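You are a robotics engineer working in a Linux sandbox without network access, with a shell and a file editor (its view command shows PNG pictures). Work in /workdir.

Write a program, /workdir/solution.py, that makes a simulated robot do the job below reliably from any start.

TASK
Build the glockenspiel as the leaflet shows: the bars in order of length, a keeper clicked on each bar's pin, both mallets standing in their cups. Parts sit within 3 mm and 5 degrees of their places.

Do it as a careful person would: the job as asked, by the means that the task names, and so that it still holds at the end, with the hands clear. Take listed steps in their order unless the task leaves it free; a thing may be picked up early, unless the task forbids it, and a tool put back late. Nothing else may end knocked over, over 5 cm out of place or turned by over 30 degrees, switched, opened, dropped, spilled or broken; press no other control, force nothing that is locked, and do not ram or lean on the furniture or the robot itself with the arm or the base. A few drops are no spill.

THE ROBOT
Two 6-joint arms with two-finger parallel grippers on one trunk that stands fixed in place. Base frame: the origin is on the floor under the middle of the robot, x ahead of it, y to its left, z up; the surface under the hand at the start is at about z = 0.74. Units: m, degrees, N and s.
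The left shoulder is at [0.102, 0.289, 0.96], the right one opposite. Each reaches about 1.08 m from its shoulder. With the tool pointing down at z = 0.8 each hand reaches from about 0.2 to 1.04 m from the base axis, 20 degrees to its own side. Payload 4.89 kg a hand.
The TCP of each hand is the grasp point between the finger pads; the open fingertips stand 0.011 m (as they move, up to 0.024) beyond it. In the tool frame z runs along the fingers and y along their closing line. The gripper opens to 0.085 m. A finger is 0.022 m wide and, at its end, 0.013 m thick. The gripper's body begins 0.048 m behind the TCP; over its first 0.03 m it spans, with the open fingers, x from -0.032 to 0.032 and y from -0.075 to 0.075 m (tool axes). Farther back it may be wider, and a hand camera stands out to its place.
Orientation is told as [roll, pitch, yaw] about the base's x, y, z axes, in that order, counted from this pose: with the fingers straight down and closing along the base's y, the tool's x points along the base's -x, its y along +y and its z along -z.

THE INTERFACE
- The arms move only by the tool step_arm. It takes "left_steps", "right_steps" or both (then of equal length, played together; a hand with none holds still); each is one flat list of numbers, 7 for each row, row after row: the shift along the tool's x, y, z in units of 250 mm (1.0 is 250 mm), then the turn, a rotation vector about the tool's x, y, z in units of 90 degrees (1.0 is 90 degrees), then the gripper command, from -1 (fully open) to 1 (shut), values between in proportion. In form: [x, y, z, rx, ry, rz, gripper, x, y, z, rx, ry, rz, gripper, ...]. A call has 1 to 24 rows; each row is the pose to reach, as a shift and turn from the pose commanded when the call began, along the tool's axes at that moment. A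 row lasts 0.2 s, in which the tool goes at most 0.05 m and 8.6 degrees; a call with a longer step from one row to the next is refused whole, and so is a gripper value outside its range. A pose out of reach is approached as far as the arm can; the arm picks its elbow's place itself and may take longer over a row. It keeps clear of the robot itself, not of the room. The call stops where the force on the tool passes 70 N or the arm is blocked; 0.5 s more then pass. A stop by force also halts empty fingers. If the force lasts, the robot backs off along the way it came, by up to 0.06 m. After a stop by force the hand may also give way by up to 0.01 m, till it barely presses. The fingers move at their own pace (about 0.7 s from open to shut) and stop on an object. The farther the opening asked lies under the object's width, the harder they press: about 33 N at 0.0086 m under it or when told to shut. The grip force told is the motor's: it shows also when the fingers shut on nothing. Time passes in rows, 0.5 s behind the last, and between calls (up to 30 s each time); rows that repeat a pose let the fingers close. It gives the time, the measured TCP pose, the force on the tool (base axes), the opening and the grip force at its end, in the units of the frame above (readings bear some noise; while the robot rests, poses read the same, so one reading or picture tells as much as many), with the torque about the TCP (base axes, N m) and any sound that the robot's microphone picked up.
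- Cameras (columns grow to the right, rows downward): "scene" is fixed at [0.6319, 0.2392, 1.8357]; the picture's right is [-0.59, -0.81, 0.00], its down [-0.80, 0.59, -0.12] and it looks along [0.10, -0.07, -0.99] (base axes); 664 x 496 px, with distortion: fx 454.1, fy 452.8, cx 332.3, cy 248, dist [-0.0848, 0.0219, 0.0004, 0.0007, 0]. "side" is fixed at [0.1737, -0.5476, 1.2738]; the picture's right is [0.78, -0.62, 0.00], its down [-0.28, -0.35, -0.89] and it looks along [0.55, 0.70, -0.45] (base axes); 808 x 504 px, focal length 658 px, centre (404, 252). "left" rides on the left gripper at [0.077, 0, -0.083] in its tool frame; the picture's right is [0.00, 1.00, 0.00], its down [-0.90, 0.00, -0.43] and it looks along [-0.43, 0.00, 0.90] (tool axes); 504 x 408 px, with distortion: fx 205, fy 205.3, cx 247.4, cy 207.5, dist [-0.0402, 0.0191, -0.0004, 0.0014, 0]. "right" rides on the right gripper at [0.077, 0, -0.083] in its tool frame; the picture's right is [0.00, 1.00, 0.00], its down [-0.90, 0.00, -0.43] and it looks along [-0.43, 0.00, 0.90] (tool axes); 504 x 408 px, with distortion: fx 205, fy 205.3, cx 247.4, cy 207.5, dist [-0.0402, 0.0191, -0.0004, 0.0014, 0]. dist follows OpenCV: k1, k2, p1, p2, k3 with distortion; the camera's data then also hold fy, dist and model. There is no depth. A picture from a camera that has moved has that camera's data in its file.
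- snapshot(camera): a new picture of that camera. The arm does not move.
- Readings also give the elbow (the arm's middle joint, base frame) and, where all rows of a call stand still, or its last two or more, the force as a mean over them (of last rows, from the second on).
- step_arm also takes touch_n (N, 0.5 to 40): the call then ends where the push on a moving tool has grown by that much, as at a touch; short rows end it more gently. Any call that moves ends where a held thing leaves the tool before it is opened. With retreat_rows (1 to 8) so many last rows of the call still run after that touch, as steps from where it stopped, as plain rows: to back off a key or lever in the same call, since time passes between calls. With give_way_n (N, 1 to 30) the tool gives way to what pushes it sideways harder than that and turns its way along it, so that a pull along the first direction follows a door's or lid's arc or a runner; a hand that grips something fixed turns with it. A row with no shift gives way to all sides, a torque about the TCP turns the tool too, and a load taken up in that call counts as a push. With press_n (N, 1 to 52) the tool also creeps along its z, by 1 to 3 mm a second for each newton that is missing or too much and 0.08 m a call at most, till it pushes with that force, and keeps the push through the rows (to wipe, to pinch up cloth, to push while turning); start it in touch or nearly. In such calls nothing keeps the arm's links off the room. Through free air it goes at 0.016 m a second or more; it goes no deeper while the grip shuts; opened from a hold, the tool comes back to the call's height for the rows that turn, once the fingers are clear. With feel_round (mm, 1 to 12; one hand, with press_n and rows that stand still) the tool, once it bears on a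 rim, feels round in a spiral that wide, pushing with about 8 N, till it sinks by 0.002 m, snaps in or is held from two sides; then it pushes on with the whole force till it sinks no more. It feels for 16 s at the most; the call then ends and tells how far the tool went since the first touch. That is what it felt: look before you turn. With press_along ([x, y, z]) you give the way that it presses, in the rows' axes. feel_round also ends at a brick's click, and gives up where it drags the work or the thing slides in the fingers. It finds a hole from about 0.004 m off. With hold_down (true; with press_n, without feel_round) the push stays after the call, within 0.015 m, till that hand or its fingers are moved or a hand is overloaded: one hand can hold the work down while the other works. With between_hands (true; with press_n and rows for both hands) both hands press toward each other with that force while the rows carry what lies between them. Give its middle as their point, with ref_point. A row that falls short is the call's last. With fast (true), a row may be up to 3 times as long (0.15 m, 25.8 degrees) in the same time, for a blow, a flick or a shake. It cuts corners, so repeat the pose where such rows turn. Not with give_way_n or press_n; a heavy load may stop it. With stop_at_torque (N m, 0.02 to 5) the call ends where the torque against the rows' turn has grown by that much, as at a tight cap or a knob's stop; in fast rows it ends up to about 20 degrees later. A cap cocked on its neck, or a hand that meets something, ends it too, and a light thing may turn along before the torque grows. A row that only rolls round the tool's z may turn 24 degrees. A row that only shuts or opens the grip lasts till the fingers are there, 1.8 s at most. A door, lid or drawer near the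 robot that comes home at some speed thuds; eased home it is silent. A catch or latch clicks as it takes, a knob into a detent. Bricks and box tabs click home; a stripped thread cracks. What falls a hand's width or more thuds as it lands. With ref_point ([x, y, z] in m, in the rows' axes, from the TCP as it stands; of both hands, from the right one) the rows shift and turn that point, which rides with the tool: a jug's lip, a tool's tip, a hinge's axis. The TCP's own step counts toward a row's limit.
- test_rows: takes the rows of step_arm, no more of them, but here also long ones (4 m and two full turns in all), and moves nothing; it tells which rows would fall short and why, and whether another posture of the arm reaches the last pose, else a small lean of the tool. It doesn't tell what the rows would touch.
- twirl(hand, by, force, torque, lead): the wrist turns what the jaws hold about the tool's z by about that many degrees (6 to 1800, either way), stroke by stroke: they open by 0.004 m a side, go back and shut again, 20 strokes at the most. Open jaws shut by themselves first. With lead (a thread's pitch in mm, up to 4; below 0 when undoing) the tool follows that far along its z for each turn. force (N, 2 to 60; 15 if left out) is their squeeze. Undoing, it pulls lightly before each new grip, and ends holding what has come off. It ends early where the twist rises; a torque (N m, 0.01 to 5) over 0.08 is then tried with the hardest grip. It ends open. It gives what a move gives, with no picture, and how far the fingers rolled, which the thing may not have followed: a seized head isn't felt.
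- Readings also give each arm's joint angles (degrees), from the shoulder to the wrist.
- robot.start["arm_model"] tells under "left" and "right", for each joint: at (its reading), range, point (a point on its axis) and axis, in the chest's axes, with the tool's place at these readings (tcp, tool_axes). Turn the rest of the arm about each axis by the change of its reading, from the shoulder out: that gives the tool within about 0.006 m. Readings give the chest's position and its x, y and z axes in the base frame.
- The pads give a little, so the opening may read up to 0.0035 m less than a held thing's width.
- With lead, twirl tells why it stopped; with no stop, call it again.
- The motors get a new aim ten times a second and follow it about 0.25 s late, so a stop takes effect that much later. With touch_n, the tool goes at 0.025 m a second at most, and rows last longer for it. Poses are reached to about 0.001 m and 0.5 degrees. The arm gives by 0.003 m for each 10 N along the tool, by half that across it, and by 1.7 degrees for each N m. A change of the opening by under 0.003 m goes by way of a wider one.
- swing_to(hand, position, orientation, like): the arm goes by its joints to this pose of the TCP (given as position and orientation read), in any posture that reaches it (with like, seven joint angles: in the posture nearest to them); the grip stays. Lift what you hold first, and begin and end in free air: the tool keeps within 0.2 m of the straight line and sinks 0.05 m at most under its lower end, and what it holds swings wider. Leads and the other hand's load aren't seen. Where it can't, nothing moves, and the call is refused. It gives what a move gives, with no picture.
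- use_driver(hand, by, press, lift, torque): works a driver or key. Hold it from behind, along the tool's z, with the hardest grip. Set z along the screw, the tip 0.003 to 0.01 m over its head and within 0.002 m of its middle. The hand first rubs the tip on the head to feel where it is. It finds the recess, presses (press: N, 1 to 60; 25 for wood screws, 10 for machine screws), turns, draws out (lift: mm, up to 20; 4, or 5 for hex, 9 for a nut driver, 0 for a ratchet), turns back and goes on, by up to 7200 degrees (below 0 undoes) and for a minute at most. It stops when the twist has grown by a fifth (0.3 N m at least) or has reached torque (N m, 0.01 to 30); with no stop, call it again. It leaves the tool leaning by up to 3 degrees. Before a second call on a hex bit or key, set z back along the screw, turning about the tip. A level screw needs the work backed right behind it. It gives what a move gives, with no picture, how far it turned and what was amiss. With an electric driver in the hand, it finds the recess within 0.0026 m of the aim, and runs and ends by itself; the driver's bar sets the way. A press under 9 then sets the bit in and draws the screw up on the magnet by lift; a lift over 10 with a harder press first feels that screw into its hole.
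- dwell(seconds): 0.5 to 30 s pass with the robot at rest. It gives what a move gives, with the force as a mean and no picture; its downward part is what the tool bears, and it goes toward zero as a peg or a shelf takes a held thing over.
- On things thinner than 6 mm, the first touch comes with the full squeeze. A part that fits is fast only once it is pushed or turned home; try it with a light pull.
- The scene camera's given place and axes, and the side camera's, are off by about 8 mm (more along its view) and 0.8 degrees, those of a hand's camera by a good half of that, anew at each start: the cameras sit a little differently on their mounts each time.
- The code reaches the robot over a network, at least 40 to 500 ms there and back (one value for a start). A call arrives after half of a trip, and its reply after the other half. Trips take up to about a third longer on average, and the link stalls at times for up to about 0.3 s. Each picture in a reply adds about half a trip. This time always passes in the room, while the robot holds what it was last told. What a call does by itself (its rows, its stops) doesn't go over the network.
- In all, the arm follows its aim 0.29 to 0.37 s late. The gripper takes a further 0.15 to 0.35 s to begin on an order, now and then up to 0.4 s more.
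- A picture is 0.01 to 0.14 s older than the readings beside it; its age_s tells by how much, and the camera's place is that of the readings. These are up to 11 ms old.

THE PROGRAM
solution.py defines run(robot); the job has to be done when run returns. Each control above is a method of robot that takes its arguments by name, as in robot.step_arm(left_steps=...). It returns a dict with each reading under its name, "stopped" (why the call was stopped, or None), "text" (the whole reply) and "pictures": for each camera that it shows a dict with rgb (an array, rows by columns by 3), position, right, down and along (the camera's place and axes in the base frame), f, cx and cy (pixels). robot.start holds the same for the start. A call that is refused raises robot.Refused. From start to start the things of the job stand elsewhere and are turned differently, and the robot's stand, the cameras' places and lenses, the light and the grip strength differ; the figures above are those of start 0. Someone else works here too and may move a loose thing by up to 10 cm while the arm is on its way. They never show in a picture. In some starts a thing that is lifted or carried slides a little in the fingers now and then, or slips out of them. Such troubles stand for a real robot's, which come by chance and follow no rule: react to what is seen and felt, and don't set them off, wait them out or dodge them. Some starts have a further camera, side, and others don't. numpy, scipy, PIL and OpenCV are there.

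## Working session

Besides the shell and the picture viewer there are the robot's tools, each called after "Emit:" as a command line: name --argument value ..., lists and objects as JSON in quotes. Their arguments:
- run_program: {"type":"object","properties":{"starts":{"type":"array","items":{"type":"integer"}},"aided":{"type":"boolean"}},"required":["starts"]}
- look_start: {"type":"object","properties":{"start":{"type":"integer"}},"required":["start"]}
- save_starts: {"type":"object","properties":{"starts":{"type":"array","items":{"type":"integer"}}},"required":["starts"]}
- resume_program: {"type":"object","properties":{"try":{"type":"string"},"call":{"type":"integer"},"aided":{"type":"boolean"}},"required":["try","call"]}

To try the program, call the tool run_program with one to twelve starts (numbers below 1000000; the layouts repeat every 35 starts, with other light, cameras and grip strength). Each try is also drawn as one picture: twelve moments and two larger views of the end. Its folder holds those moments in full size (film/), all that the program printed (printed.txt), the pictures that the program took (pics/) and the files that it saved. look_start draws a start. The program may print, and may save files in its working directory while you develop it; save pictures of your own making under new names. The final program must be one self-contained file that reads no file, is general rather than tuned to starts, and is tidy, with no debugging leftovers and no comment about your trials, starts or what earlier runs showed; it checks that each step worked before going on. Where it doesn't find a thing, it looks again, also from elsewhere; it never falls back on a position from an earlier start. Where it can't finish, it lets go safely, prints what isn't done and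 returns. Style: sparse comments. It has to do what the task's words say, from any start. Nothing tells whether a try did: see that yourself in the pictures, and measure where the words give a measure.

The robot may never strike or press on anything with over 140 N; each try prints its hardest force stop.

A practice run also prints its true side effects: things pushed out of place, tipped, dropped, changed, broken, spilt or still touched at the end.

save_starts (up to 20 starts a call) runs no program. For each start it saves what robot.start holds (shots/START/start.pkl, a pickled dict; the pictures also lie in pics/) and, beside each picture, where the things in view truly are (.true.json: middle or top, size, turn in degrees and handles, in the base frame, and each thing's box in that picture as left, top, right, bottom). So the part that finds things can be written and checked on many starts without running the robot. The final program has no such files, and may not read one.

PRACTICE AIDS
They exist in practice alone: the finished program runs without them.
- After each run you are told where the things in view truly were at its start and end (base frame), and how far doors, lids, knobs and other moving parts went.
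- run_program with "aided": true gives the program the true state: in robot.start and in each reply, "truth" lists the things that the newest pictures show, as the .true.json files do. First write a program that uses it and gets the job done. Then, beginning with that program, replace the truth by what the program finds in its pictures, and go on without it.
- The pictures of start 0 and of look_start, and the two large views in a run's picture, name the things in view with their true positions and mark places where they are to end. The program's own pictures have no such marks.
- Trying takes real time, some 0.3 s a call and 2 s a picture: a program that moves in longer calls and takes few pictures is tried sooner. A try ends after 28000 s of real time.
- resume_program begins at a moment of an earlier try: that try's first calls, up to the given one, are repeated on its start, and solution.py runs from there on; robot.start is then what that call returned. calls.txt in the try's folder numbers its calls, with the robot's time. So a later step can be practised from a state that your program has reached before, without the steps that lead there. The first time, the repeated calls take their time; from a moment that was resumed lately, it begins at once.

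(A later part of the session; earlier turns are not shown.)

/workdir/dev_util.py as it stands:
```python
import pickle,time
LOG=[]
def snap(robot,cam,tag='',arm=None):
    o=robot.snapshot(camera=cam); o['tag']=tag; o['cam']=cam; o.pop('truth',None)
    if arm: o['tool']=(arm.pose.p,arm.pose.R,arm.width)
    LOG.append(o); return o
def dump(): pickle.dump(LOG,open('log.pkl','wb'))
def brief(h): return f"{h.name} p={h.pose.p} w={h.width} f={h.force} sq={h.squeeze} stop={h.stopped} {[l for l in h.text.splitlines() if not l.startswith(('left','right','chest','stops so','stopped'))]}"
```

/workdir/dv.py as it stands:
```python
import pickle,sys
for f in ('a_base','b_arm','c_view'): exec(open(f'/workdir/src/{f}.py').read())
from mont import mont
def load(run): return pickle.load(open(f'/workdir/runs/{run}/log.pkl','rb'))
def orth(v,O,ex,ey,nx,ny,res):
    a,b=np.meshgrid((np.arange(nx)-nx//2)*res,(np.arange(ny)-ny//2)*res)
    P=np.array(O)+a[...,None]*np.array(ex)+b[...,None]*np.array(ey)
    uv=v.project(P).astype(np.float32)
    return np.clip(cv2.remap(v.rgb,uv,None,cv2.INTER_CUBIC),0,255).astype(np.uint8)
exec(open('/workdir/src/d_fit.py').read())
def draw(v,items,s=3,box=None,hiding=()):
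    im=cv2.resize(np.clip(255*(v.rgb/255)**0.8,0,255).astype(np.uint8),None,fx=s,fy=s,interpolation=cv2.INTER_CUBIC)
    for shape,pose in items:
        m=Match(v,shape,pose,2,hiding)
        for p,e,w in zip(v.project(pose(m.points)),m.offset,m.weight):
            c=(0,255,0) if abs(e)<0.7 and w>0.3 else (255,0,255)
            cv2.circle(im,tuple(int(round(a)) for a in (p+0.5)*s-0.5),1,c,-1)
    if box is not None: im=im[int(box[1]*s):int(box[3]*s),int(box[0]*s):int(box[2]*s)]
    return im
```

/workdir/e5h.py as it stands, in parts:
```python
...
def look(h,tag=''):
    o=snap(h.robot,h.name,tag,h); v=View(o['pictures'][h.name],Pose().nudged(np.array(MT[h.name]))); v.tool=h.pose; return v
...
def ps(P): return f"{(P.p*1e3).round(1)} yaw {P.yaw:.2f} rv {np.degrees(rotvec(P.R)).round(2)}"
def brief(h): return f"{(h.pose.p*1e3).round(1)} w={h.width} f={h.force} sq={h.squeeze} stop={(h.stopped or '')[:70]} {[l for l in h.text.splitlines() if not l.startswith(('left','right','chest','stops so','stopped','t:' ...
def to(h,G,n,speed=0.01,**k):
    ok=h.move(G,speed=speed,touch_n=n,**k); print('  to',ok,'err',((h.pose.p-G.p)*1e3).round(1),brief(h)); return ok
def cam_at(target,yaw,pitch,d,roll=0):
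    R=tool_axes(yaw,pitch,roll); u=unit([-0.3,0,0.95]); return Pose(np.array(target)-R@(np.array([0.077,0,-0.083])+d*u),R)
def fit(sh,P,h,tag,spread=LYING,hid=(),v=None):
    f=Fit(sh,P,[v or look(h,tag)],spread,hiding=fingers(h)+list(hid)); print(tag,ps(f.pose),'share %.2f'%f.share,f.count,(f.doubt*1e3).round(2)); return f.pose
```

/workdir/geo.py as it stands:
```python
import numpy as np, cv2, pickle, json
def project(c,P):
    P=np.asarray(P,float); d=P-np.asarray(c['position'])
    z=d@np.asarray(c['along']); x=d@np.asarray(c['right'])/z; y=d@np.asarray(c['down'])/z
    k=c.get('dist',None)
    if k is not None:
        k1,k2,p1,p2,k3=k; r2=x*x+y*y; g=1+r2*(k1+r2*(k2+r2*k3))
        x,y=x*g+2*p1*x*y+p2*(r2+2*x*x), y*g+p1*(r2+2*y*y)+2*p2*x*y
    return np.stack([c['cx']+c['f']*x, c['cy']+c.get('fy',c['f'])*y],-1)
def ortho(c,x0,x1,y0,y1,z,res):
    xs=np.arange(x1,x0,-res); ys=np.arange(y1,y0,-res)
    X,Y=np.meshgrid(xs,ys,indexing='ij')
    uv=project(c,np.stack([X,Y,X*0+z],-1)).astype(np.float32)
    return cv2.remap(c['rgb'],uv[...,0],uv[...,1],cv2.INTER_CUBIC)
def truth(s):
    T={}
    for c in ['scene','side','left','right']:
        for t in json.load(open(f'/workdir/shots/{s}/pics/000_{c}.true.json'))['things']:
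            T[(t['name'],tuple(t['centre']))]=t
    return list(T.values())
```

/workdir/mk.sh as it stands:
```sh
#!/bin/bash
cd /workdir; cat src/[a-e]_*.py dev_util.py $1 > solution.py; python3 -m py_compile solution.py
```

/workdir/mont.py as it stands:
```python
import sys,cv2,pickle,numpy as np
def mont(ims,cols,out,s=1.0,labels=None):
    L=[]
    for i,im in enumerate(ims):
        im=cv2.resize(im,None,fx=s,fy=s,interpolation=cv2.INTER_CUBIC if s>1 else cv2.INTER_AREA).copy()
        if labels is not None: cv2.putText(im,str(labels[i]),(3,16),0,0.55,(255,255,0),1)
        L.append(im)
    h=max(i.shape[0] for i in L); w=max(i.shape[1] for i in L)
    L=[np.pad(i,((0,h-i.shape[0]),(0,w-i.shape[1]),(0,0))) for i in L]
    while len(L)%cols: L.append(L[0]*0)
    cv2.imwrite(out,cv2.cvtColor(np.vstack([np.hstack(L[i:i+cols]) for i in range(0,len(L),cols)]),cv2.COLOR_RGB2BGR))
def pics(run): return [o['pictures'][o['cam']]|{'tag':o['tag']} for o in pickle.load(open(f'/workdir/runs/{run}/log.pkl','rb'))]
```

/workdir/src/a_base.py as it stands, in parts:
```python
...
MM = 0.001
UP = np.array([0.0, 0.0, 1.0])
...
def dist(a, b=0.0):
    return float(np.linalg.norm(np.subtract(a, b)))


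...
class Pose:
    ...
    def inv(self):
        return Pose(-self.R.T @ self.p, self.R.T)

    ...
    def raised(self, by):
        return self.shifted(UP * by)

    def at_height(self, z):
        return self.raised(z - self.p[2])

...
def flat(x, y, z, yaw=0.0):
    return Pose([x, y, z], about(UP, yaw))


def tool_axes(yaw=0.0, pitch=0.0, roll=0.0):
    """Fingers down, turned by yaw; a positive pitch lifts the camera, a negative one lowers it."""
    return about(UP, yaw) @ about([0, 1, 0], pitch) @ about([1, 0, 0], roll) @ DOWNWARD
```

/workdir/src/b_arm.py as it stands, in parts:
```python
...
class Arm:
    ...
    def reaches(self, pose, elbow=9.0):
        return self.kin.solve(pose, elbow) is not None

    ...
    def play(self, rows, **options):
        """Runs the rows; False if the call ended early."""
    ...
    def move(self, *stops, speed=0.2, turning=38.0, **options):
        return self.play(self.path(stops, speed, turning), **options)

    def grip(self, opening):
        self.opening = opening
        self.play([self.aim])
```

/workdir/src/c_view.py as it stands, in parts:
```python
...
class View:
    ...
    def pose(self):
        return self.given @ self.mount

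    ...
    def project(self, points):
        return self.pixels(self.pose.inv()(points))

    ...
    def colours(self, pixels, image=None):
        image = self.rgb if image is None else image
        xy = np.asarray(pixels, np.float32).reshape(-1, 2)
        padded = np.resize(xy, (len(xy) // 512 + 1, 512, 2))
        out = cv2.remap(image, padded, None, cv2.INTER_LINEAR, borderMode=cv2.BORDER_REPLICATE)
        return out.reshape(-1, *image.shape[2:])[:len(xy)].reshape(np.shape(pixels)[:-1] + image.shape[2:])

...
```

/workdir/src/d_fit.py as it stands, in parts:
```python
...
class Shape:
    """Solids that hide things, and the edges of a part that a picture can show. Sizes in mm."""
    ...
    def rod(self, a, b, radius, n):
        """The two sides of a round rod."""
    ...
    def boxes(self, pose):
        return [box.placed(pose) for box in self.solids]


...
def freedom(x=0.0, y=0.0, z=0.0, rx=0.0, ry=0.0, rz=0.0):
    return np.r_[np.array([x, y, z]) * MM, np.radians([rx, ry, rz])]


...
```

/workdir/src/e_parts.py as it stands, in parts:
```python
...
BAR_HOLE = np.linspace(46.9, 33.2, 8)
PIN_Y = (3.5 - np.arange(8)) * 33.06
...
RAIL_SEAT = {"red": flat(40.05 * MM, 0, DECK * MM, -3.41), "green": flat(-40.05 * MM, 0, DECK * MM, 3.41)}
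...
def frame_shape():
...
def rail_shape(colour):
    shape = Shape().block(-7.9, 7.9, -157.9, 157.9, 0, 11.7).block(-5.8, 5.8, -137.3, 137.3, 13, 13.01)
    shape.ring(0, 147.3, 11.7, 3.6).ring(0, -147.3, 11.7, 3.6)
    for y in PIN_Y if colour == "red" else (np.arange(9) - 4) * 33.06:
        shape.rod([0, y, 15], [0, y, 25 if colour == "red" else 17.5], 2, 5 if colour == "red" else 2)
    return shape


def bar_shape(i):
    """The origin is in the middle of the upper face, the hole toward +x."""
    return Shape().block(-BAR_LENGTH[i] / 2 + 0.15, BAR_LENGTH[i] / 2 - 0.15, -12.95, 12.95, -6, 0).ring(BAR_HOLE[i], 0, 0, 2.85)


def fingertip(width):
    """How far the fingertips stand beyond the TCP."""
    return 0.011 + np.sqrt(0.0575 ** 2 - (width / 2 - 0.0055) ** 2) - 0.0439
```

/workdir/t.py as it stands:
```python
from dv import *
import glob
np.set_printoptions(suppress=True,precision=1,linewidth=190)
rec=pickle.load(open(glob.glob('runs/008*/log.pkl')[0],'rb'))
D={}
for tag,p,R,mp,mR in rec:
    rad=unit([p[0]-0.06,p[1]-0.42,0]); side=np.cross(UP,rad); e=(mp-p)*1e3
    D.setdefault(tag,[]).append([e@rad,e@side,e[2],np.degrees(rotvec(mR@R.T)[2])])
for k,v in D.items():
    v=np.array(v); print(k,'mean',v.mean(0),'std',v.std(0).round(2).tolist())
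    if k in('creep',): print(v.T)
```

View /workdir/start0/pics/000_left.png

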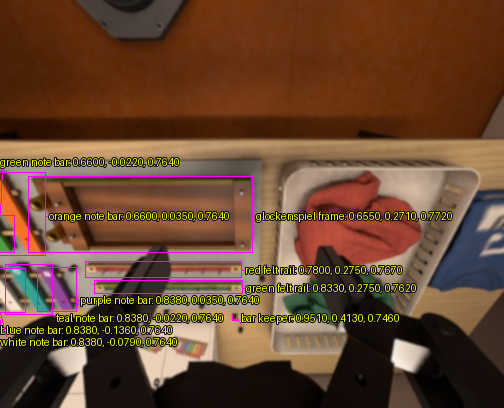

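View /workdir/start0/pics/000_scene.png

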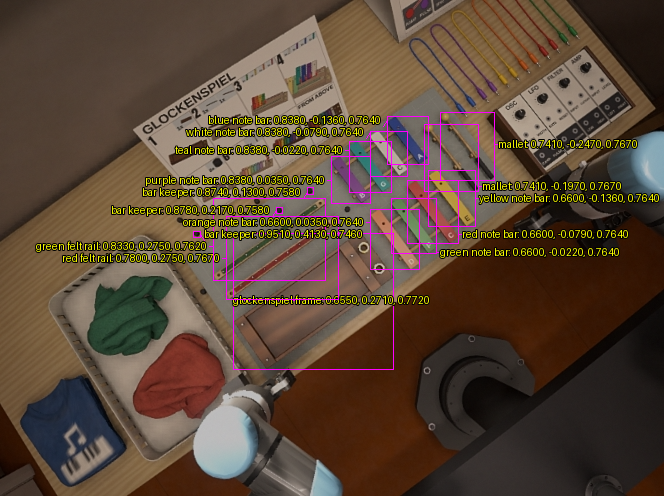

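```bash
cd /workdir; cat e5.py; python3 - <<'E'
from geo import *
for t in truth(0): print(t)
E
ls runs; ls my
```

```text
def run(robot):
    L=Arm(robot,'left'); Rr=Arm(robot,'right')
    Rr.move(Pose([0.5,-0.45,1.0],tool_axes()))
    L.move(cam_at([0.70,0.18,0.77],0,10,0.24)); v=look(L)
    F=fit(frame_shape(),flat(0.6555,0.189,0.752),L,'frame',v=v)
    R={c:fit(rail_shape(c),P,L,c,v=v) for c,P in (('red',flat(0.7805,0.174,0.752)),('green',flat(0.8298,0.194,0.752,-6.3)))}
    for c in ('red','green'):
        G=R[c]@Pose([0,0,0.0025+fingertip(0.016)],tool_axes(90)); L.opening=0.026
        L.move(G.raised(0.06),G.raised(0.03)); P=fit(rail_shape(c),R[c],L,'pre'); G=P@Pose([0,0,0.0025+fingertip(0.016)],tool_axes(90))
        to(L,G,6,0.025); L.grip(0); print('grip',brief(L)); rel=L.pose.inv()@P
        S=F@RAIL_SEAT[c]; L.move(G.raised(0.06),(S@rel.inv()).raised(0.03),(S@rel.inv()).raised(0.018)); v=look(L,'hover')
        P=fit(rail_shape(c),L.pose@rel,L,'held',freedom(1,3,2,2,1,1),v=v); rel=L.pose.inv()@P; print('rel',ps(rel))
        F=fit(frame_shape(),F,L,'frame',hid=rail_shape(c).boxes(P),v=v); S=F@RAIL_SEAT[c]; G=S@rel.inv()
        to(L,G.raised(0.012),6); to(L,G.raised(-0.002),6,0.007); L.grip(0.026); print(brief(L)); L.move(G.raised(0.06))
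        L.move(cam_at([0.66,0.18,0.78],0,10,0.2)); v=look(L,'after')
        R[c]=fit(rail_shape(c),S,L,'seated',LOOSE,v=v); print('  off',ps(S.inv()@R[c])); F=fit(frame_shape(),F,L,'frame',hid=rail_shape(c).boxes(R[c]),v=v)
    placed=[]
    for i,(x,y) in enumerate([(0.6605,-0.180),(0.6605,-0.066),(0.6605,-0.237)]):
        sh=bar_shape(i); P=flat(x,y,0.767); g=Pose([0,0,fingertip(0.026)-0.005],tool_axes(0,0)); G=P@g; L.opening=0.036
        L.move(L.aim.at_height(0.86),G.at_height(0.86),G.raised(0.03)); P=fit(sh,P,L,'bar'); G=P@g
        to(L,G,6,0.025); L.grip(0); print('grip',brief(L)); rel=L.pose.inv()@P
        def seat():
            pin=R['red']([0,PIN_Y[i]*MM,0]); return flat(*pin[:2],0.752+(30+13.5+6)*MM,F.yaw)@Pose([-BAR_HOLE[i]*MM,0,0])
        G=seat()@rel.inv(); L.move(L.aim.raised(0.08),G.raised(0.04),G.raised(0.022)); v=look(L,'hover')
        P=fit(sh,L.pose@rel,L,'held',freedom(3,1,2,1,2,1),v=v); rel=L.pose.inv()@P; print('rel',ps(rel))
        R['red']=fit(rail_shape('red'),R['red'],L,'rail',freedom(2,2,0,0,0,0.5),hid=sh.boxes(P)+placed,v=v); G=seat()@rel.inv()
        to(L,G.raised(0.017),5); to(L,G.raised(0.006 if i else -0.002),4,0.007); L.grip(0.034); print(brief(L)); L.move(G.raised(0.05))
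        P=fit(sh,seat(),L,'seated',LOOSE); print('  off',ps(seat().inv()@P)); placed+=sh.boxes(P)
    dump()
{'name': 'glockenspiel frame', 'centre': [0.655, 0.271, 0.772], 'size': [0.362, 0.132, 0.04], 'yaw': -90.0, 'tilt': 0, 'foot_top_z': [0.752, 0.792], 'box': [342, 175, 508, 236]}
{'name': 'red felt rail', 'centre': [0.78, 0.275, 0.767], 'size': [0.316, 0.016, 0.029], 'yaw': -90.0, 'tilt': 0, 'foot_top_z': [0.752, 0.781], 'box': [345, 245, 475, 256]}
{'name': 'green felt rail', 'centre': [0.833, 0.275, 0.762], 'size': [0.316, 0.016, 0.021], 'yaw': -90.0, 'tilt': 0, 'foot_top_z': [0.752, 0.773], 'box': [356, 261, 465, 271]}
{'name': 'red note bar', 'centre': [0.66, -0.079, 0.764], 'size': [0.026, 0.17, 0.006], 'yaw': -90.0, 'tilt': 0, 'foot_top_z': [0.761, 0.767], 'box': [265, 168, 281, 239]}
{'name': 'orange note bar', 'centre': [0.66, 0.035, 0.764], 'size': [0.026, 0.16, 0.006], 'yaw': -90.0, 'tilt': 0, 'foot_top_z': [0.761, 0.767], 'box': [312, 171, 337, 238]}
{'name': 'yellow note bar', 'centre': [0.66, -0.136, 0.764], 'size': [0.026, 0.152, 0.006], 'yaw': -90.0, 'tilt': 0, 'foot_top_z': [0.761, 0.767], 'box': [240, 173, 253, 236]}
{'name': 'green note bar', 'centre': [0.66, -0.022, 0.764], 'size': [0.026, 0.147, 0.006], 'yaw': -90.0, 'tilt': 0, 'foot_top_z': [0.761, 0.767], 'box': [289, 174, 309, 236]}
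{'name': 'teal note bar', 'centre': [0.838, -0.022, 0.764], 'size': [0.026, 0.139, 0.006], 'yaw': -90.0, 'tilt': 0, 'foot_top_z': [0.761, 0.767], 'box': [283, 246, 299, 289]}
{'name': 'blue note bar', 'centre': [0.838, -0.136, 0.764], 'size': [0.026, 0.131, 0.006], 'yaw': -90.0, 'tilt': 0, 'foot_top_z': [0.761, 0.767], 'box': [241, 247, 252, 288]}
{'name': 'purple note bar', 'centre': [0.838, 0.035, 0.764], 'size': [0.026, 0.124, 0.006], 'yaw': -90.0, 'tilt': 0, 'foot_top_z': [0.761, 0.767], 'box': [304, 249, 319, 287]}
{'name': 'white note bar', 'centre': [0.838, -0.079, 0.764], 'size': [0.026, 0.12, 0.006], 'yaw': -90.0, 'tilt': 0, 'foot_top_z': [0.761, 0.767], 'box': [262, 249, 275, 287]}
{'name': 'mallet', 'centre': [0.741, -0.197, 0.767], 'size': [0.022, 0.022, 0.202], 'yaw': -90.0, 'tilt': 90, 'foot_top_z': [0.757, 0.778], 'box': [215, 198, 227, 272]}
{'name': 'mallet', 'centre': [0.741, -0.247, 0.767], 'size': [0.022, 0.022, 0.202], 'yaw': -90.0, 'tilt': 90, 'foot_top_z': [0.757, 0.778], 'box': [192, 198, 207, 272]}
{'name': 'bar keeper', 'centre': [0.878, 0.217, 0.758], 'size': [0.013, 0.013, 0.012], 'yaw': -83.0, 'tilt': 0, 'foot_top_z': [0.752, 0.764], 'box': [372, 275, 379, 281]}
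{'name': 'bar keeper', 'centre': [0.951, 0.413, 0.746], 'size': [0.013, 0.013, 0.012], 'yaw': -105.0, 'tilt': 0, 'foot_top_z': [0.74, 0.752], 'box': [428, 291, 435, 297]}
{'name': 'bar keeper', 'centre': [0.874, 0.13, 0.758], 'size': [0.013, 0.013, 0.012], 'yaw': 109.0, 'tilt': 0, 'foot_top_z': [0.752, 0.764]}
002_start1
004_start0
005_start17
006_start17
007_start17
008_start17
009_start17
M17.pkl
M17b.pkl
a.png
b.png
or0.png
or1.png
or2.png
sc0.png
sc1.png
sc2.png
sc3.png
sc4.png
sc5.png
```

```bash
cd /workdir; python3 - <<'E'
from dv import *
from geo import truth
for t in truth(17):
    if 'keeper' in t['name'] or 'mallet' in t['name']: print(t)
L=load('006_start17')
MT={'left':[1.53e-3,-0.5e-3,-14.61e-3,*np.radians([0.82,-0.19,-0.39])],'right':[-1.06e-3,-4.38e-3,-3.56e-3,*np.radians([0.32,0.11,0.16])]}
for i,o in enumerate(L): print(i,o['cam'],o['tag'],np.round(o['pictures'][o['cam']]['position'],2))
mont([o['pictures'][o['cam']]['rgb'] for o in L[:6]],3,'my/a.png',1.0,range(6))
E
```

```text
{'name': 'mallet', 'centre': [0.741, -0.297, 0.767], 'size': [0.022, 0.022, 0.202], 'yaw': -90.0, 'tilt': 90, 'foot_top_z': [0.757, 0.778], 'box': [202, 181, 217, 263]}
{'name': 'mallet', 'centre': [0.741, -0.347, 0.767], 'size': [0.022, 0.022, 0.202], 'yaw': -90.0, 'tilt': 90, 'foot_top_z': [0.757, 0.778], 'box': [177, 181, 196, 263]}
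{'name': 'bar keeper', 'centre': [0.938, 0.376, 0.746], 'size': [0.013, 0.013, 0.012], 'yaw': 36.0, 'tilt': 0, 'foot_top_z': [0.74, 0.752], 'box': [457, 279, 466, 286]}
{'name': 'bar keeper', 'centre': [0.922, 0.231, 0.746], 'size': [0.013, 0.013, 0.012], 'yaw': -158.0, 'tilt': 0, 'foot_top_z': [0.74, 0.752], 'box': [408, 278, 415, 281]}
{'name': 'bar keeper', 'centre': [0.743, 0.058, 0.758], 'size': [0.013, 0.013, 0.012], 'yaw': -29.0, 'tilt': 0, 'foot_top_z': [0.752, 0.764], 'box': [362, 220, 370, 226]}
0 left bars [ 0.61 -0.1   1.01]
1 left bars [ 0.67 -0.05  0.95]
2 left bars [ 0.66 -0.05  0.95]
3 left bars [ 0.69 -0.1   0.98]
4 left bars [ 0.65 -0.16  0.97]
5 left bars [ 0.54 -0.1   0.93]
6 left bars [ 0.62 -0.01  0.96]
7 left frame [0.65 0.03 0.94]
8 left frame [0.53 0.03 0.9 ]
9 left frame [0.63 0.15 0.92]
10 left frame [ 0.64 -0.02  0.96]
11 left frame [0.65 0.33 0.94]
12 left frame [0.54 0.34 0.9 ]
13 left frame [0.63 0.46 0.92]
14 left frame [0.64 0.28 0.96]
15 left frame [0.65 0.18 1.  ]
16 left rail [0.79 0.06 0.91]
17 left rail [0.68 0.06 0.9 ]
18 left rail [0.78 0.17 0.9 ]
19 left rail [0.69 0.17 0.9 ]
20 left rail [0.78 0.29 0.9 ]
21 left rail [0.68 0.29 0.9 ]
22 left rail [0.79 0.1  0.91]
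23 left keeper [0.88 0.23 0.9 ]
24 right bars [ 0.64 -0.14  1.03]
25 right bars [ 0.73 -0.14  0.97]
26 right bars [ 0.7  -0.09  0.96]
27 right bars [ 0.73 -0.15  0.99]
28 right bars [ 0.71 -0.16  0.98]
29 right bars [ 0.57 -0.14  0.93]
30 right bars [ 0.66 -0.23  0.96]
31 right mallet [ 0.72 -0.32  0.93]
32 right mallet [ 0.74 -0.34  0.92]
33 right mallet [ 0.74 -0.46  0.9 ]
34 right mallet [ 0.61 -0.32  0.92]
```

View /workdir/my/a.png

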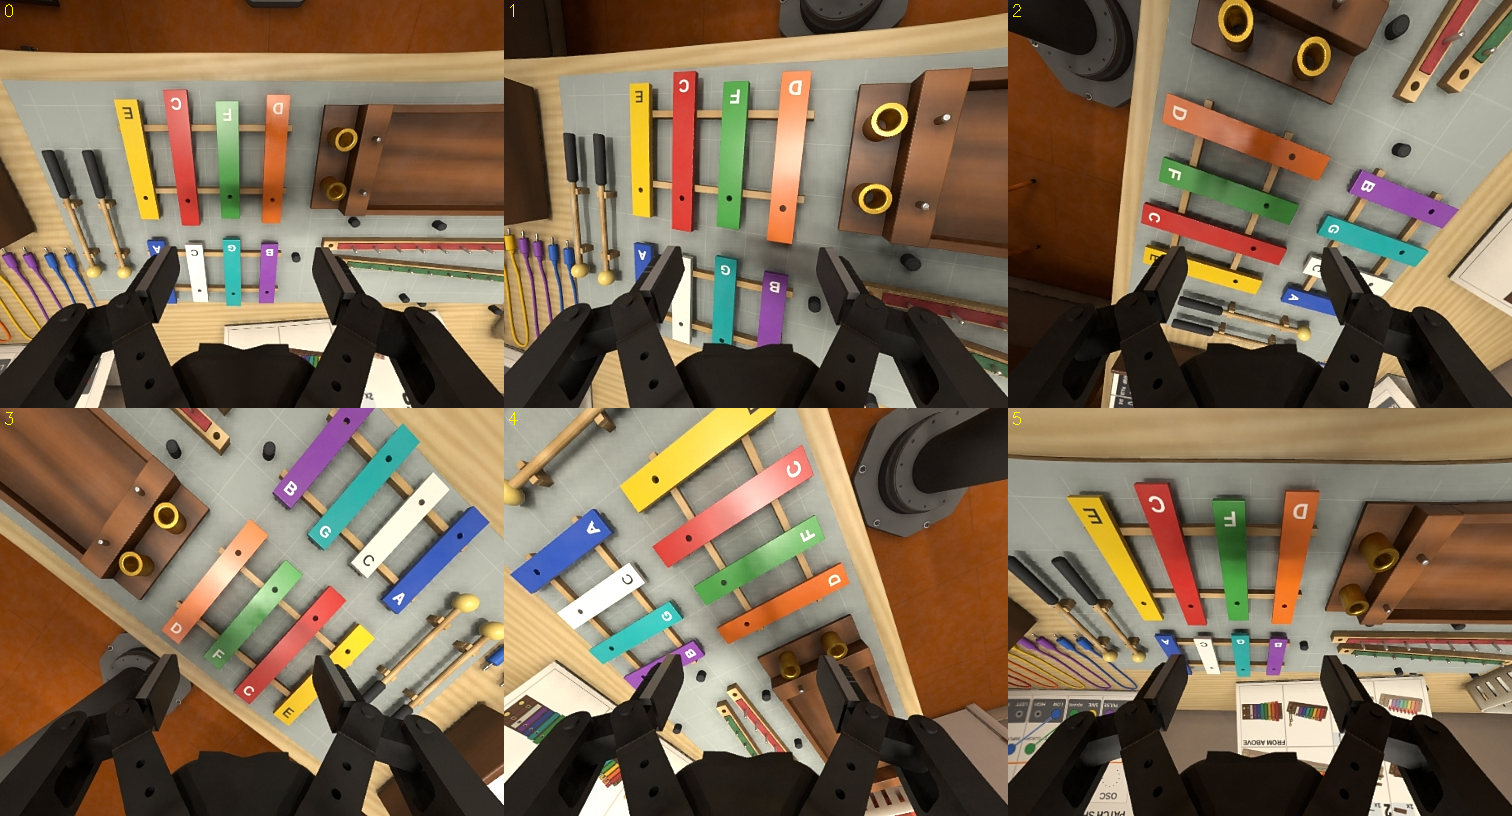

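```bash
cd /workdir; cat > e6.py <<'E'
def keeper_shape():
    return Shape().rod([0,0,1.5],[0,0,9.5],6.5,5)
def blob(v,P,z):
    res=0.00025;n=161
    a,b=np.meshgrid((np.arange(n)-n//2)*res,(np.arange(n)-n//2)*res)
    W=np.stack([P[0]+a,P[1]+b,a*0+z],-1)
    g=v.colours(v.project(W)).mean(-1)
    bg=np.percentile(g,70); lo=np.percentile(g,2)
    m=(g<(bg+lo)/2).astype(np.uint8)
    k,lab,st,c=cv2.connectedComponentsWithStats(m)
    j=1+np.argmin([dist(c[i],n//2)+1e3*(st[i,4]<1000) for i in range(1,k)])
    print('blob',st[j],bg,lo)
    return np.array([P[0]+(c[j][0]-n//2)*res,P[1]+(c[j][1]-n//2)*res,z])
def run(robot):
    L=Arm(robot,'left'); Rr=Arm(robot,'right')
    Rr.move(Pose([0.5,-0.45,1.0],tool_axes()))
    L.move(cam_at([0.73,0.18,0.77],0,0,0.2)); v=look(L)
    F=fit(frame_shape(),flat(0.6555,0.189,0.752),L,'frame',v=v)
    R={c:fit(rail_shape(c),P,L,c,v=v) for c,P in (('red',flat(0.7805,0.174,0.752)),('green',flat(0.8298,0.194,0.752,-6.3)))}
    for c in ('red','green'):
        G=R[c]@Pose([0,0,0.0025+fingertip(0.016)],tool_axes(90)); L.opening=0.026
        L.move(G.raised(0.06),G.raised(0.03)); P=fit(rail_shape(c),R[c],L,'pre',freedom(x=3,rz=2)); G=P@Pose([0,0,0.0025+fingertip(0.016)],tool_axes(90))
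        to(L,G,6,0.025); L.grip(0); print('grip',brief(L)); rel=L.pose.inv()@P
        S=F@RAIL_SEAT[c]; L.move(G.raised(0.06),(S@rel.inv()).raised(0.03),(S@rel.inv()).raised(0.018)); v=look(L,'hover')
        P=fit(rail_shape(c),L.pose@rel,L,'held',freedom(x=1,rz=1),v=v); rel=L.pose.inv()@P; print('rel',ps(rel))
        F2=fit(frame_shape(),F,L,'frame',freedom(x=2,rz=1),hid=rail_shape(c).boxes(P),v=v); S=F2@RAIL_SEAT[c]; G=S@rel.inv()
        to(L,G.raised(0.012),6); print('   off',ps(S.inv()@L.pose@rel)); to(L,G.raised(-0.002),6,0.007); print('   off',ps(S.inv()@L.pose@rel)); look(L,'down')
        if L.pose.p[2]-G.p[2]>0.003:
            ok=L.play([L.aim]*3,press_n=10,feel_round=3); print(L.text[-400:]); print('   off',ps(S.inv()@L.pose@rel))
        L.grip(0.026); L.move(L.aim.raised(0.06))
        L.move(cam_at([0.66,0.18,0.78],0,10,0.2)); v=look(L,'after')
        R[c]=fit(rail_shape(c),S,L,'seated',v=v); print('  off',ps(S.inv()@R[c])); F=fit(frame_shape(),F,L,'frame',hid=rail_shape(c).boxes(R[c]),v=v)
    placed=[]
    for i,(x,y) in enumerate([(0.6605,-0.180),(0.6605,-0.066)]):
        sh=bar_shape(i); P=flat(x,y,0.767); g=Pose([0,0,fingertip(0.026)-0.005],tool_axes(0,0)); G=P@g; L.opening=0.036
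        L.move(L.aim.at_height(0.86),G.at_height(0.86),G.raised(0.03)); P=fit(sh,P,L,'bar'); G=P@g
        to(L,G,6,0.025); L.grip(0); print('grip',brief(L)); rel=L.pose.inv()@P
        def seat():
            pin=R['red']([0,PIN_Y[i]*MM,0]); return flat(*pin[:2],0.752+(30+13.5+6)*MM,F.yaw)@Pose([-BAR_HOLE[i]*MM,0,0])
        G=seat()@rel.inv(); ok=L.move(L.aim.raised(0.07),G.raised(0.035),G.raised(0.022)); print(ok,brief(L)); v=look(L,'hover')
        if L.width<0.02: continue
        P=fit(sh,L.pose@rel,L,'held',freedom(3,1,0,0,0,1),v=v); rel=L.pose.inv()@P; print('rel',ps(rel))
        G=seat()@rel.inv()
        to(L,G.raised(0.017),5); to(L,G.raised(0.006 if i else -0.002),4,0.007); L.grip(0.034); L.move(G.raised(0.05))
        P=fit(sh,seat(),L,'seated'); print('  off',ps(seat().inv()@P)); placed+=sh.boxes(P)
    K=np.array([0.743,0.058,0.758])
    L.opening=0.03; L.move(L.aim.at_height(0.87),Pose([K[0]+0.077,K[1],0.80],tool_axes(0))); K=blob(look(L,'keeper'),K,0.760); print(K)
    G=Pose([*K[:2],0.752+0.003+fingertip(0.013)],tool_axes(0)); L.move(G.raised(0.04),G.raised(0.02)); look(L,'over'); to(L,G,6,0.02); look(L,'around'); L.grip(0); print(brief(L)); look(L,'held')
    off=L.pose.p-G.p; off[1]=0
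    pin=R['red']([0,PIN_Y[1]*MM,29*MM]); G=Pose(pin+UP*(0.003+fingertip(0.013))+off,tool_axes(0))
    L.move(L.aim.raised(0.08),G.raised(0.02),G.raised(0.005)); look(L,'hover')
    to(L,G.raised(0.002),4); look(L,'hover')
    to(L,G.raised(-0.012),4,0.005); look(L,'touch')
    for k in range(12):
        L.play([L.aim.raised(-0.001)]*2); print(((L.pose.p-G.p)*1e3).round(1),brief(L))
        if L.force[2]>35: break
    look(L,'pressed'); L.grip(0.025); L.move(G.raised(0.04)); look(L,'done')
    L.move(cam_at(pin,0,-25,0.14)); look(L,'done')
    dump()
E
cat e5h.py e6.py > t.py; ./mk.sh t.py
```

```text
(no output)
```

Emit:
run_program --starts '[17]' --aided true

```text
start 17: the program ran to its end; ended at 118 s after 83 calls; force stops 0; side effects: none; picture: runs/010_start17/film.png
truly, at the start (base frame, m): glockenspiel frame middle [0.655, 0.171, 0.772], turned -90.0 degrees; red felt rail middle [0.78, 0.175, 0.767], turned -90.0 degrees; green felt rail middle [0.829, 0.195, 0.762], turned -96.0 degrees; red note bar middle [0.66, -0.179, 0.764], turned -90.0 degrees; orange note bar middle [0.66, -0.065, 0.764], turned -90.0 degrees; yellow note bar middle [0.66, -0.236, 0.764], turned -90.0 degrees; green note bar middle [0.66, -0.122, 0.764], turned -90.0 degrees; teal note bar middle [0.838, -0.122, 0.764], turned -90.0 degrees; blue note bar middle [0.838, -0.236, 0.764], turned -90.0 degrees; purple note bar middle [0.838, -0.065, 0.764], turned -90.0 degrees; white note bar middle [0.838, -0.179, 0.764], turned -90.0 degrees; mallet middle [0.741, -0.297, 0.767], turned -90.0 degrees; mallet middle [0.741, -0.347, 0.767], turned -90.0 degrees; bar keeper middle [0.938, 0.376, 0.746], turned 36.0 degrees; bar keeper middle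 [0.922, 0.231, 0.746], turned -158.0 degrees; bar keeper middle [0.743, 0.058, 0.758], turned -29.0 degrees
truly, at the end (base frame, m): glockenspiel frame middle [0.655, 0.171, 0.772], turned -90.0 degrees; red felt rail middle [0.695, 0.189, 0.797], turned -93.0 degrees; green felt rail middle [0.616, 0.19, 0.792], turned -87.0 degrees; red note bar middle [0.654, 0.304, 0.799], turned -90.0 degrees; orange note bar middle [0.655, 0.272, 0.799], turned -90.0 degrees; yellow note bar middle [0.66, -0.236, 0.764], turned -90.0 degrees; green note bar middle [0.66, -0.122, 0.764], turned -90.0 degrees; teal note bar middle [0.838, -0.122, 0.764], turned -90.0 degrees; blue note bar middle [0.838, -0.236, 0.764], turned -90.0 degrees; purple note bar middle [0.838, -0.065, 0.764], turned -90.0 degrees; white note bar middle [0.838, -0.179, 0.764], turned -90.0 degrees; mallet middle [0.741, -0.297, 0.767], turned -90.0 degrees; mallet middle [0.741, -0.347, 0.767], turned -90.0 degrees; bar keeper middle [0.938, 0.376, 0.746], turned 36.0 degrees; bar keeper middle [0.922, 0.231, 0.746], turned -158.0 degrees; bar keeper middle [0.7, 0.272, 0.81], turned -29.0 degrees
ged by as muc []
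seated [655.6 304.  801.5] yaw 0.35 rv [0.   0.   0.35] share 0.89 70 [0.26 0.14 0.   0.   0.   2.94]
  off [ 0.3 -0.2  0. ] yaw 0.32 rv [0.   0.   0.32]
bar [660.4 -66.  767. ] yaw -0.09 rv [ 0.    0.   -0.09] share 0.93 66 [0.21 0.13 0.   0.   0.   2.87]
  to True err [-1.3 -0.6  1. ] [659.1 -66.6 787.1] w=0.0365 f=[-0.3 -1.1  0.7] sq=0.0 stop= []
grip [659.  -66.7 787.3] w=0.026 f=[-0.2  1.   1.3] sq=26.9 stop= []
True [653.  272.1 845.5] w=0.026 f=[ 0.1  0.  -1.1] sq=26.5 stop= []
held [654.2 270.8 825.2] yaw -0.68 rv [-0.    0.   -0.68] share 0.91 32 [0.17 0.25 0.   0.   0.   5.2 ]
rel [-1.2 -1.3 20.3] yaw -179.82 rv [   0.29 -179.8    -0.16]
  to True err [ 0.7  0.4 -0.1] [654.7 272.8 838.7] w=0.026 f=[-0.2 -1.  -0.3] sq=27.1 stop= []
  to True err [-0.1 -0.5  0.4] [653.9 271.9 828.2] w=0.026 f=[-0.2 -0.5 -0.8] sq=26.7 stop= []
seated [655.6 271.1 801.5] yaw 0.19 rv [0.   0.   0.19] share 0.89 72 [0.32 0.13 0.   0.   0.   2.9 ]
  off [ 0.3 -0.1  0. ] yaw 0.17 rv [0.   0.   0.17]
blob [  57   49   54   62 2603] 114.510414 31.06914
[0.7441 0.0579 0.76  ]
  to True err [-0.7  0.6 -0.3] [743.4  58.5 779.3] w=0.0299 f=[0.4 1.3 0.1] sq=0.0 stop= []
[742.7  57.6 779.3] w=0.0128 f=[0. 0. 0.] sq=27.3 stop= []
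  to True err [ 1.2 -0.3 -0.4] [700.  270.9 839.9] w=0.0128 f=[-0.6  0.4 -0.1] sq=27.0 stop= []
  to False err [0.3 0.4 4.1] [699.1 271.6 830.4] w=0.0128 f=[ 0.8 -0.1  0.7] sq=26.6 stop=stopped in row 13 (left hand): the force on the tool changed by as muc ['heard: snap']
[ 0.   0.4 -7.9] [698.8 271.6 830.4] w=0.0128 f=[2.5 1.1 2.9] sq=26.6 stop= []
[ 0.1  0.5 -7.9] [698.9 271.7 830.4] w=0.0128 f=[ 1.  -0.8  4.1] sq=26.7 stop= []
[ 0.   0.4 -7.9] [698.8 271.6 830.4] w=0.0128 f=[2.7 1.1 6.1] sq=27.2 stop= []
[ 0.2  0.4 -7.9] [699.  271.6 830.4] w=0.0128 f=[-1.2  0.9  8.9] sq=26.9 stop= []
[ 0.1  0.4 -7.9] [698.9 271.6 830.4] w=0.0128 f=[ 1.4  1.6 10.1] sq=26.6 stop= []
[ 0.1  0.5 -7.9] [698.9 271.7 830.4] w=0.0128 f=[-0.5 -0.8 11.8] sq=26.7 stop= []
[ 0.1  0.5 -8. ] [698.9 271.7 830.3] w=0.0128 f=[-1.3 -0.9 15.1] sq=27.0 stop= []
[ 0.2  0.3 -8.3] [699.  271.5 830. ] w=0.0128 f=[-2.9  1.6 16.9] sq=26.6 stop= []
[ 0.6  0.2 -9.6] [699.4 271.4 828.7] w=0.0128 f=[-2.9  2.8 17.5] sq=26.8 stop= []
[ 0.6  0.1 -9.8] [699.4 271.3 828.5] w=0.0128 f=[-1.7  5.2 16.6] sq=26.9 stop= []
[  0.6   0.3 -11.5] [699.4 271.5 826.8] w=0.0128 f=[-1.2  5.3 16.8] sq=26.4 stop= []
[  0.9   0.  -12. ] [699.7 271.2 826.3] w=0.0128 f=[-3.1  2.5 17.9] sq=26.5 stop= []
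```

```bash
cd /workdir; head -32 runs/010_start17/printed.txt | cut -c1-220; python3 - <<'E'
from dv import *
L=load('010_start17')
print([(i,o['tag']) for i,o in enumerate(L)])
ims=[o['pictures']['left']['rgb'] for o in L[-10:]]
mont([im[130:340,130:370] for im in ims],5,'my/a.png',1.6,[o['tag'] for o in L[-10:]])
E
```

```text
frame [655.9 189.  752. ] yaw 0.01 rv [0.   0.   0.01] share 0.92 281 [0.09 0.1  0.   0.   0.   0.68]
red [780.8 173.9 752. ] yaw 0.01 rv [0.   0.   0.01] share 0.83 234 [0.13 0.15 0.   0.   0.   1.32]
green [829.8 193.8 752. ] yaw -6.30 rv [ 0.   0.  -6.3] share 0.91 119 [0.21 0.26 0.   0.   0.   2.29]
pre [780.7 173.9 752. ] yaw -0.01 rv [ 0.    0.   -0.01] share 0.79 114 [0.13 0.   0.   0.   0.   1.63]
  to True err [-0.5  0.2  0.2] [780.2 174.1 779.2] w=0.0256 f=[-0.2  0.5  0.6] sq=0.1 stop= []
grip [780.2 174.1 779.1] w=0.0162 f=[ 0.4 -0.3 -0.3] sq=26.7 stop= []
held [695.2 189.8 798.7] yaw -3.20 rv [ 0.09 -0.2  -3.2 ] share 0.83 84 [0.14 0.   0.   0.   0.   1.75]
rel [ 0.2 -0.5 27.1] yaw -90.00 rv [ 127.28 -127.28   -0.22]
frame [655.4 189.  752. ] yaw 0.05 rv [0.   0.   0.05] share 0.79 64 [0.18 0.   0.   0.   0.   2.18]
  to True err [-0.   0.3  0.2] [695.  189.6 821.3] w=0.0162 f=[ 0.2  0.1 -0.1] sq=26.8 stop= []
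   off [ 0.   0.4 12.2] yaw -0.24 rv [ 0.1  -0.1  -0.24]
  to True err [-0.6 -0.4  1.9] [694.4 188.9 809. ] w=0.0162 f=[1.9 0.  1.5] sq=26.9 stop= []
   off [-0.5 -0.4 -0.1] yaw -0.14 rv [-0.   -0.2  -0.14]
seated [695.3 188.7 782. ] yaw -3.45 rv [ 0.    0.   -3.45] share 0.82 201 [0.11 0.16 0.   0.   0.   1.13]
  off [-0.2 -0.4  0. ] yaw -0.09 rv [ 0.    0.   -0.09]
frame [655.7 188.8 752. ] yaw 0.00 rv [0. 0. 0.] share 0.94 313 [0.1  0.11 0.   0.   0.   0.75]
pre [829.8 193.8 752. ] yaw -6.39 rv [ 0.    0.   -6.39] share 0.82 86 [0.13 0.   0.   0.   0.   1.88]
  to True err [-1.2  0.3 -0.3] [828.6 194.1 778.7] w=0.0259 f=[-0.1 -0.1  0.4] sq=0.0 stop= []
grip [828.6 194.2 778.8] w=0.016 f=[-0.6  0.1 -0.3] sq=27.0 stop= []
held [614.8 188.6 800.5] yaw 3.36 rv [0.3  0.11 3.36] share 0.79 57 [0.21 0.   0.   0.   0.   2.77]
rel [ 0.2 -0.8 26.8] yaw -90.06 rv [-127.01  127.15    0.  ]
frame [655.7 188.8 752. ] yaw -0.03 rv [ 0.    0.   -0.03] share 0.91 67 [0.17 0.   0.   0.   0.   1.98]
  to True err [-0.4 -0.7  0.7] [614.5 188.4 821.5] w=0.016 f=[ 0.7 -0.8 -0.6] sq=26.5 stop= []
   off [-0.3 -0.6 12.7] yaw -0.02 rv [-0.   -0.2  -0.02]
  to False err [0.8 0.6 2.3] [615.7 189.7 809.1] w=0.016 f=[-0.7 -0.2  0.3] sq=26.7 stop=stopped in row 11 (left hand): the force on the tool changed by as muc []
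   off [1.  0.6 0.3] yaw -0.02 rv [-0.   -0.2  -0.02]
seated [616.5 189.1 782. ] yaw 3.41 rv [0.   0.   3.41] share 0.85 190 [0.09 0.18 0.   0.   0.   0.87]
  off [0.9 0.2 0. ] yaw 0.03 rv [0.   0.   0.03]
frame [655.8 188.7 752. ] yaw 0.02 rv [0.   0.   0.02] share 0.90 321 [0.1  0.12 0.   0.   0.   0.74]
bar [ 660.4 -180.1  767. ] yaw -0.11 rv [ 0.    0.   -0.11] share 0.88 61 [0.29 0.13 0.   0.   0.   2.87]
  to True err [-0.2 -0.3 -0.3] [ 660.2 -180.4  785.8] w=0.036 f=[-0.6 -0.5  0.2] sq=0.0 stop= []
grip [ 660.2 -180.5  785.9] w=0.026 f=[ 0.  -0.8  0.1] sq=26.9 stop= []
[(0, ''), (1, 'pre'), (2, 'hover'), (3, 'down'), (4, 'after'), (5, 'pre'), (6, 'hover'), (7, 'down'), (8, 'after'), (9, 'bar'), (10, 'hover'), (11, 'seated'), (12, 'bar'), (13, 'hover'), (14, 'seated'), (15, 'keeper'), (16, 'over'), (17, 'around'), (18, 'held'), (19, 'hover'), (20, 'hover'), (21, 'touch'), (22, 'pressed'), (23, 'done'), (24, 'done')]
```

View /workdir/my/a.png

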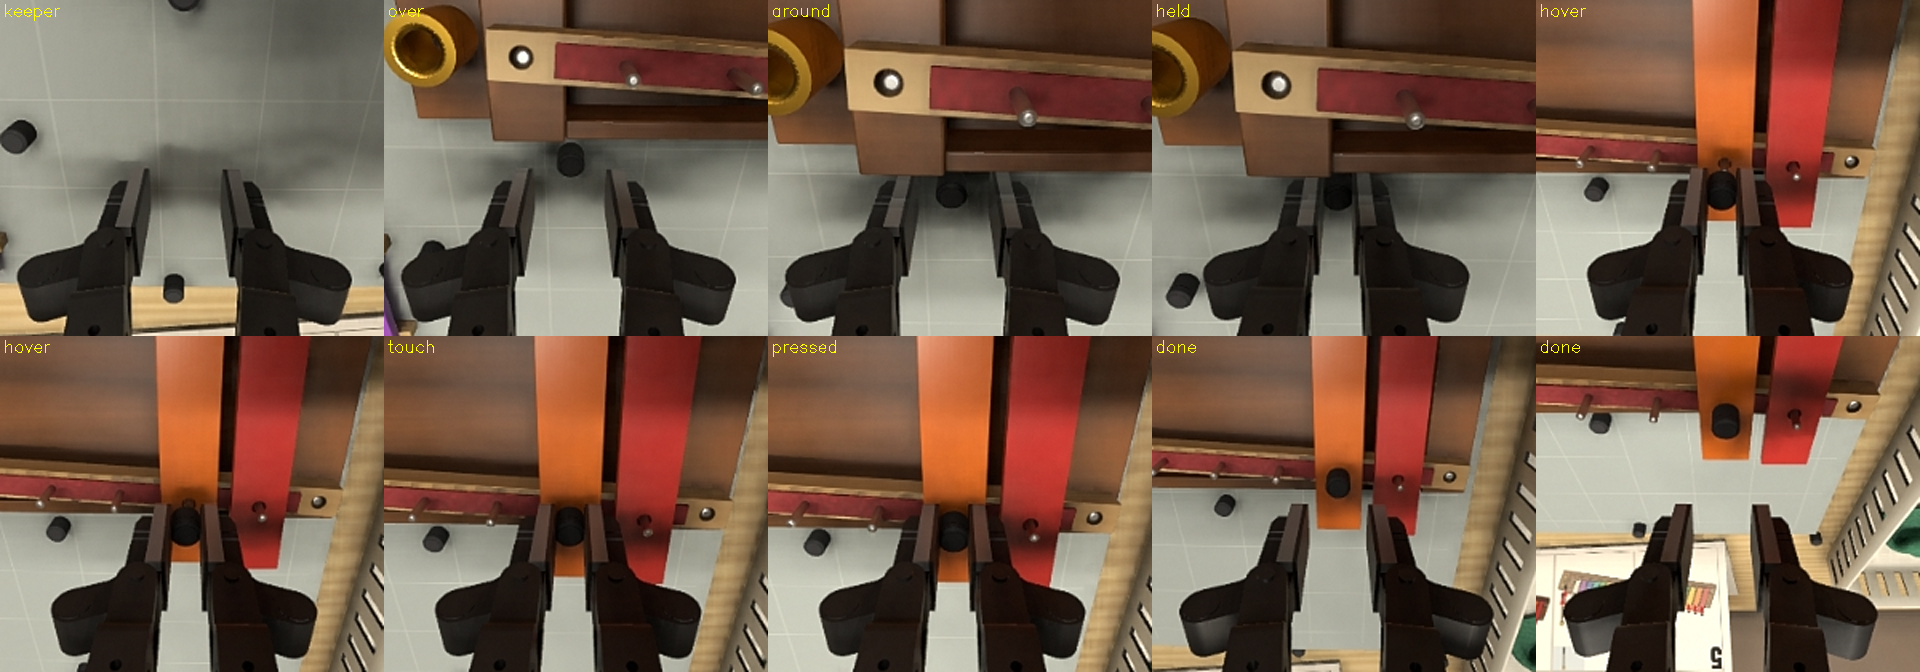

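```bash
cd /workdir; python3 - <<'E'
import pickle,numpy as np
from geo import truth
A=[]
for s in range(35):
    st=pickle.load(open(f'shots/{s}/start.pkl','rb')); A.append(list(st['left_position'])+list(st['right_position'])+list(st['left_orientation'])+list(st['right_orientation']))
    T=truth(s); f=[t for t in T if 'frame' in t['name']][0]; b=[t for t in T if 'red note' in t['name']][0]
    print(s,f['centre'],f['yaw'],b['centre'][:2],[(*t['centre'],t['tilt']) for t in T if 'keeper' in t['name'] and (t['tilt'] or t['centre'][0]>0.99)])
print(np.min(A,0),np.max(A,0))
E
cat > e7.py <<'E'
def run(robot):
    L=Arm(robot,'left'); R=Arm(robot,'right')
    T={t['name']:np.array(t['centre']) for t in robot.start['truth']}
    def view(h,target,yaw,pitch,d,tag):
        for dp in (0,-8,-16,-24):
            G=cam_at(target,yaw,pitch+dp,d)
            if h.reaches(G): break
        else: print('no',h.name,target); return
        h.move(G,speed=0.24,turning=42); snap(robot,h.name,tag,h)
    park=lambda h:h.move(Pose([0.45,0.48*h.side,1.02],tool_axes()),speed=0.24)
    b=(T['red note bar']+T['teal note bar'])/2; f=T['glockenspiel frame']
    for x,y,yaw,p in ((0.68,-0.05,0,15),(0.92,-0.02,10,5),(0.92,-0.28,0,5),(0.68,-0.30,0,15)): view(R,[x,y,0.75],yaw,p,0.30,'survey')
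    for yaw,p,d in ((-70,10,0.22),(20,-15,0.2),(100,20,0.2)): view(R,b,yaw,p,d,'cal')
    park(R)
    for x,y,yaw,p in ((0.68,0.45,0,15),(0.92,0.48,0,5),(0.92,0.22,-10,5),(0.68,0.18,0,15)): view(L,[x,y,0.75],yaw,p,0.30,'survey')
    for yaw,p,d in ((-100,20,0.2),(-20,-15,0.2),(70,10,0.22)): view(L,f,yaw,p,d,'cal')
    dump()
E
cat e5h.py e7.py > t.py; ./mk.sh t.py
```

```text
0 [0.655, 0.271, 0.772] -90.0 [0.66, -0.079] []
1 [0.655, 0.171, 0.772] -90.0 [0.66, -0.179] [(0.927, 0.063, 0.746, 90)]
2 [0.655, 0.221, 0.772] -90.0 [0.66, -0.129] []
3 [0.643, 0.322, 0.772] -90.0 [0.649, -0.028] []
4 [0.655, 0.171, 0.772] -90.0 [0.66, -0.179] [(1.002, 0.25, 0.746, 0)]
5 [0.655, 0.221, 0.772] -90.0 [0.66, -0.129] [(1.015, 0.336, 0.746, 0)]
6 [0.705, 0.271, 0.772] -90.0 [0.71, -0.079] []
7 [0.705, 0.271, 0.772] -90.0 [0.71, -0.079] []
8 [0.705, 0.271, 0.772] -90.0 [0.71, -0.079] [(1.038, 0.429, 0.746, 0)]
9 [0.653, 0.269, 0.772] -90.0 [0.659, -0.081] []
10 [0.655, 0.171, 0.772] -90.0 [0.66, -0.179] [(1.003, 0.358, 0.746, 0)]
11 [0.655, 0.271, 0.772] -90.0 [0.66, -0.079] []
12 [0.705, 0.371, 0.772] -90.0 [0.71, 0.021] []
13 [0.655, 0.271, 0.772] -90.0 [0.66, -0.079] [(1.002, 0.336, 0.746, 0)]
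14 [0.655, 0.271, 0.772] -90.0 [0.66, -0.079] []
15 [0.655, 0.321, 0.772] -90.0 [0.66, -0.029] []
16 [0.668, 0.192, 0.772] -88.0 [0.66, -0.179] [(0.927, 0.35, 0.746, 90)]
17 [0.655, 0.171, 0.772] -90.0 [0.66, -0.179] []
18 [0.642, 0.248, 0.772] -90.0 [0.66, -0.129] [(0.929, 0.347, 0.746, 90)]
19 [0.655, 0.271, 0.772] -90.0 [0.66, -0.079] []
20 [0.655, 0.271, 0.772] -90.0 [0.66, -0.079] []
21 [0.655, 0.371, 0.772] -90.0 [0.66, 0.021] []
22 [0.655, 0.271, 0.772] -90.0 [0.66, -0.079] []
23 [0.655, 0.271, 0.772] -90.0 [0.66, -0.079] []
24 [0.705, 0.271, 0.772] -90.0 [0.71, -0.079] [(1.002, 0.322, 0.746, 0)]
25 [0.655, 0.271, 0.772] -90.0 [0.66, -0.079] []
26 [0.655, 0.221, 0.772] -90.0 [0.66, -0.129] [(0.925, 0.36, 0.746, 86)]
27 [0.655, 0.271, 0.772] -90.0 [0.66, -0.079] [(0.959, 0.344, 0.748, 135)]
28 [0.641, 0.243, 0.772] -95.0 [0.66, -0.129] [(1.006, 0.32, 0.746, 0)]
29 [0.655, 0.321, 0.772] -90.0 [0.66, -0.029] []
30 [0.655, 0.321, 0.772] -90.0 [0.66, -0.029] []
31 [0.655, 0.371, 0.772] -90.0 [0.66, 0.021] []
32 [0.655, 0.171, 0.772] -90.0 [0.66, -0.179] [(0.927, 0.234, 0.746, 86)]
33 [0.705, 0.321, 0.772] -90.0 [0.71, -0.029] [(1.003, 0.5, 0.746, 0)]
34 [0.705, 0.371, 0.772] -90.0 [0.71, 0.021] [(1.047, 0.474, 0.746, 0)]
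[ 0.4721  0.2009  0.9971  0.4718 -0.3543  0.9955  0.      0.     -0.1
 -0.2    -0.1    -0.1   ] [ 0.6793  0.5108  1.1053  0.6651 -0.0489  1.1037  0.      0.      0.
  0.1     0.      0.    ]
```

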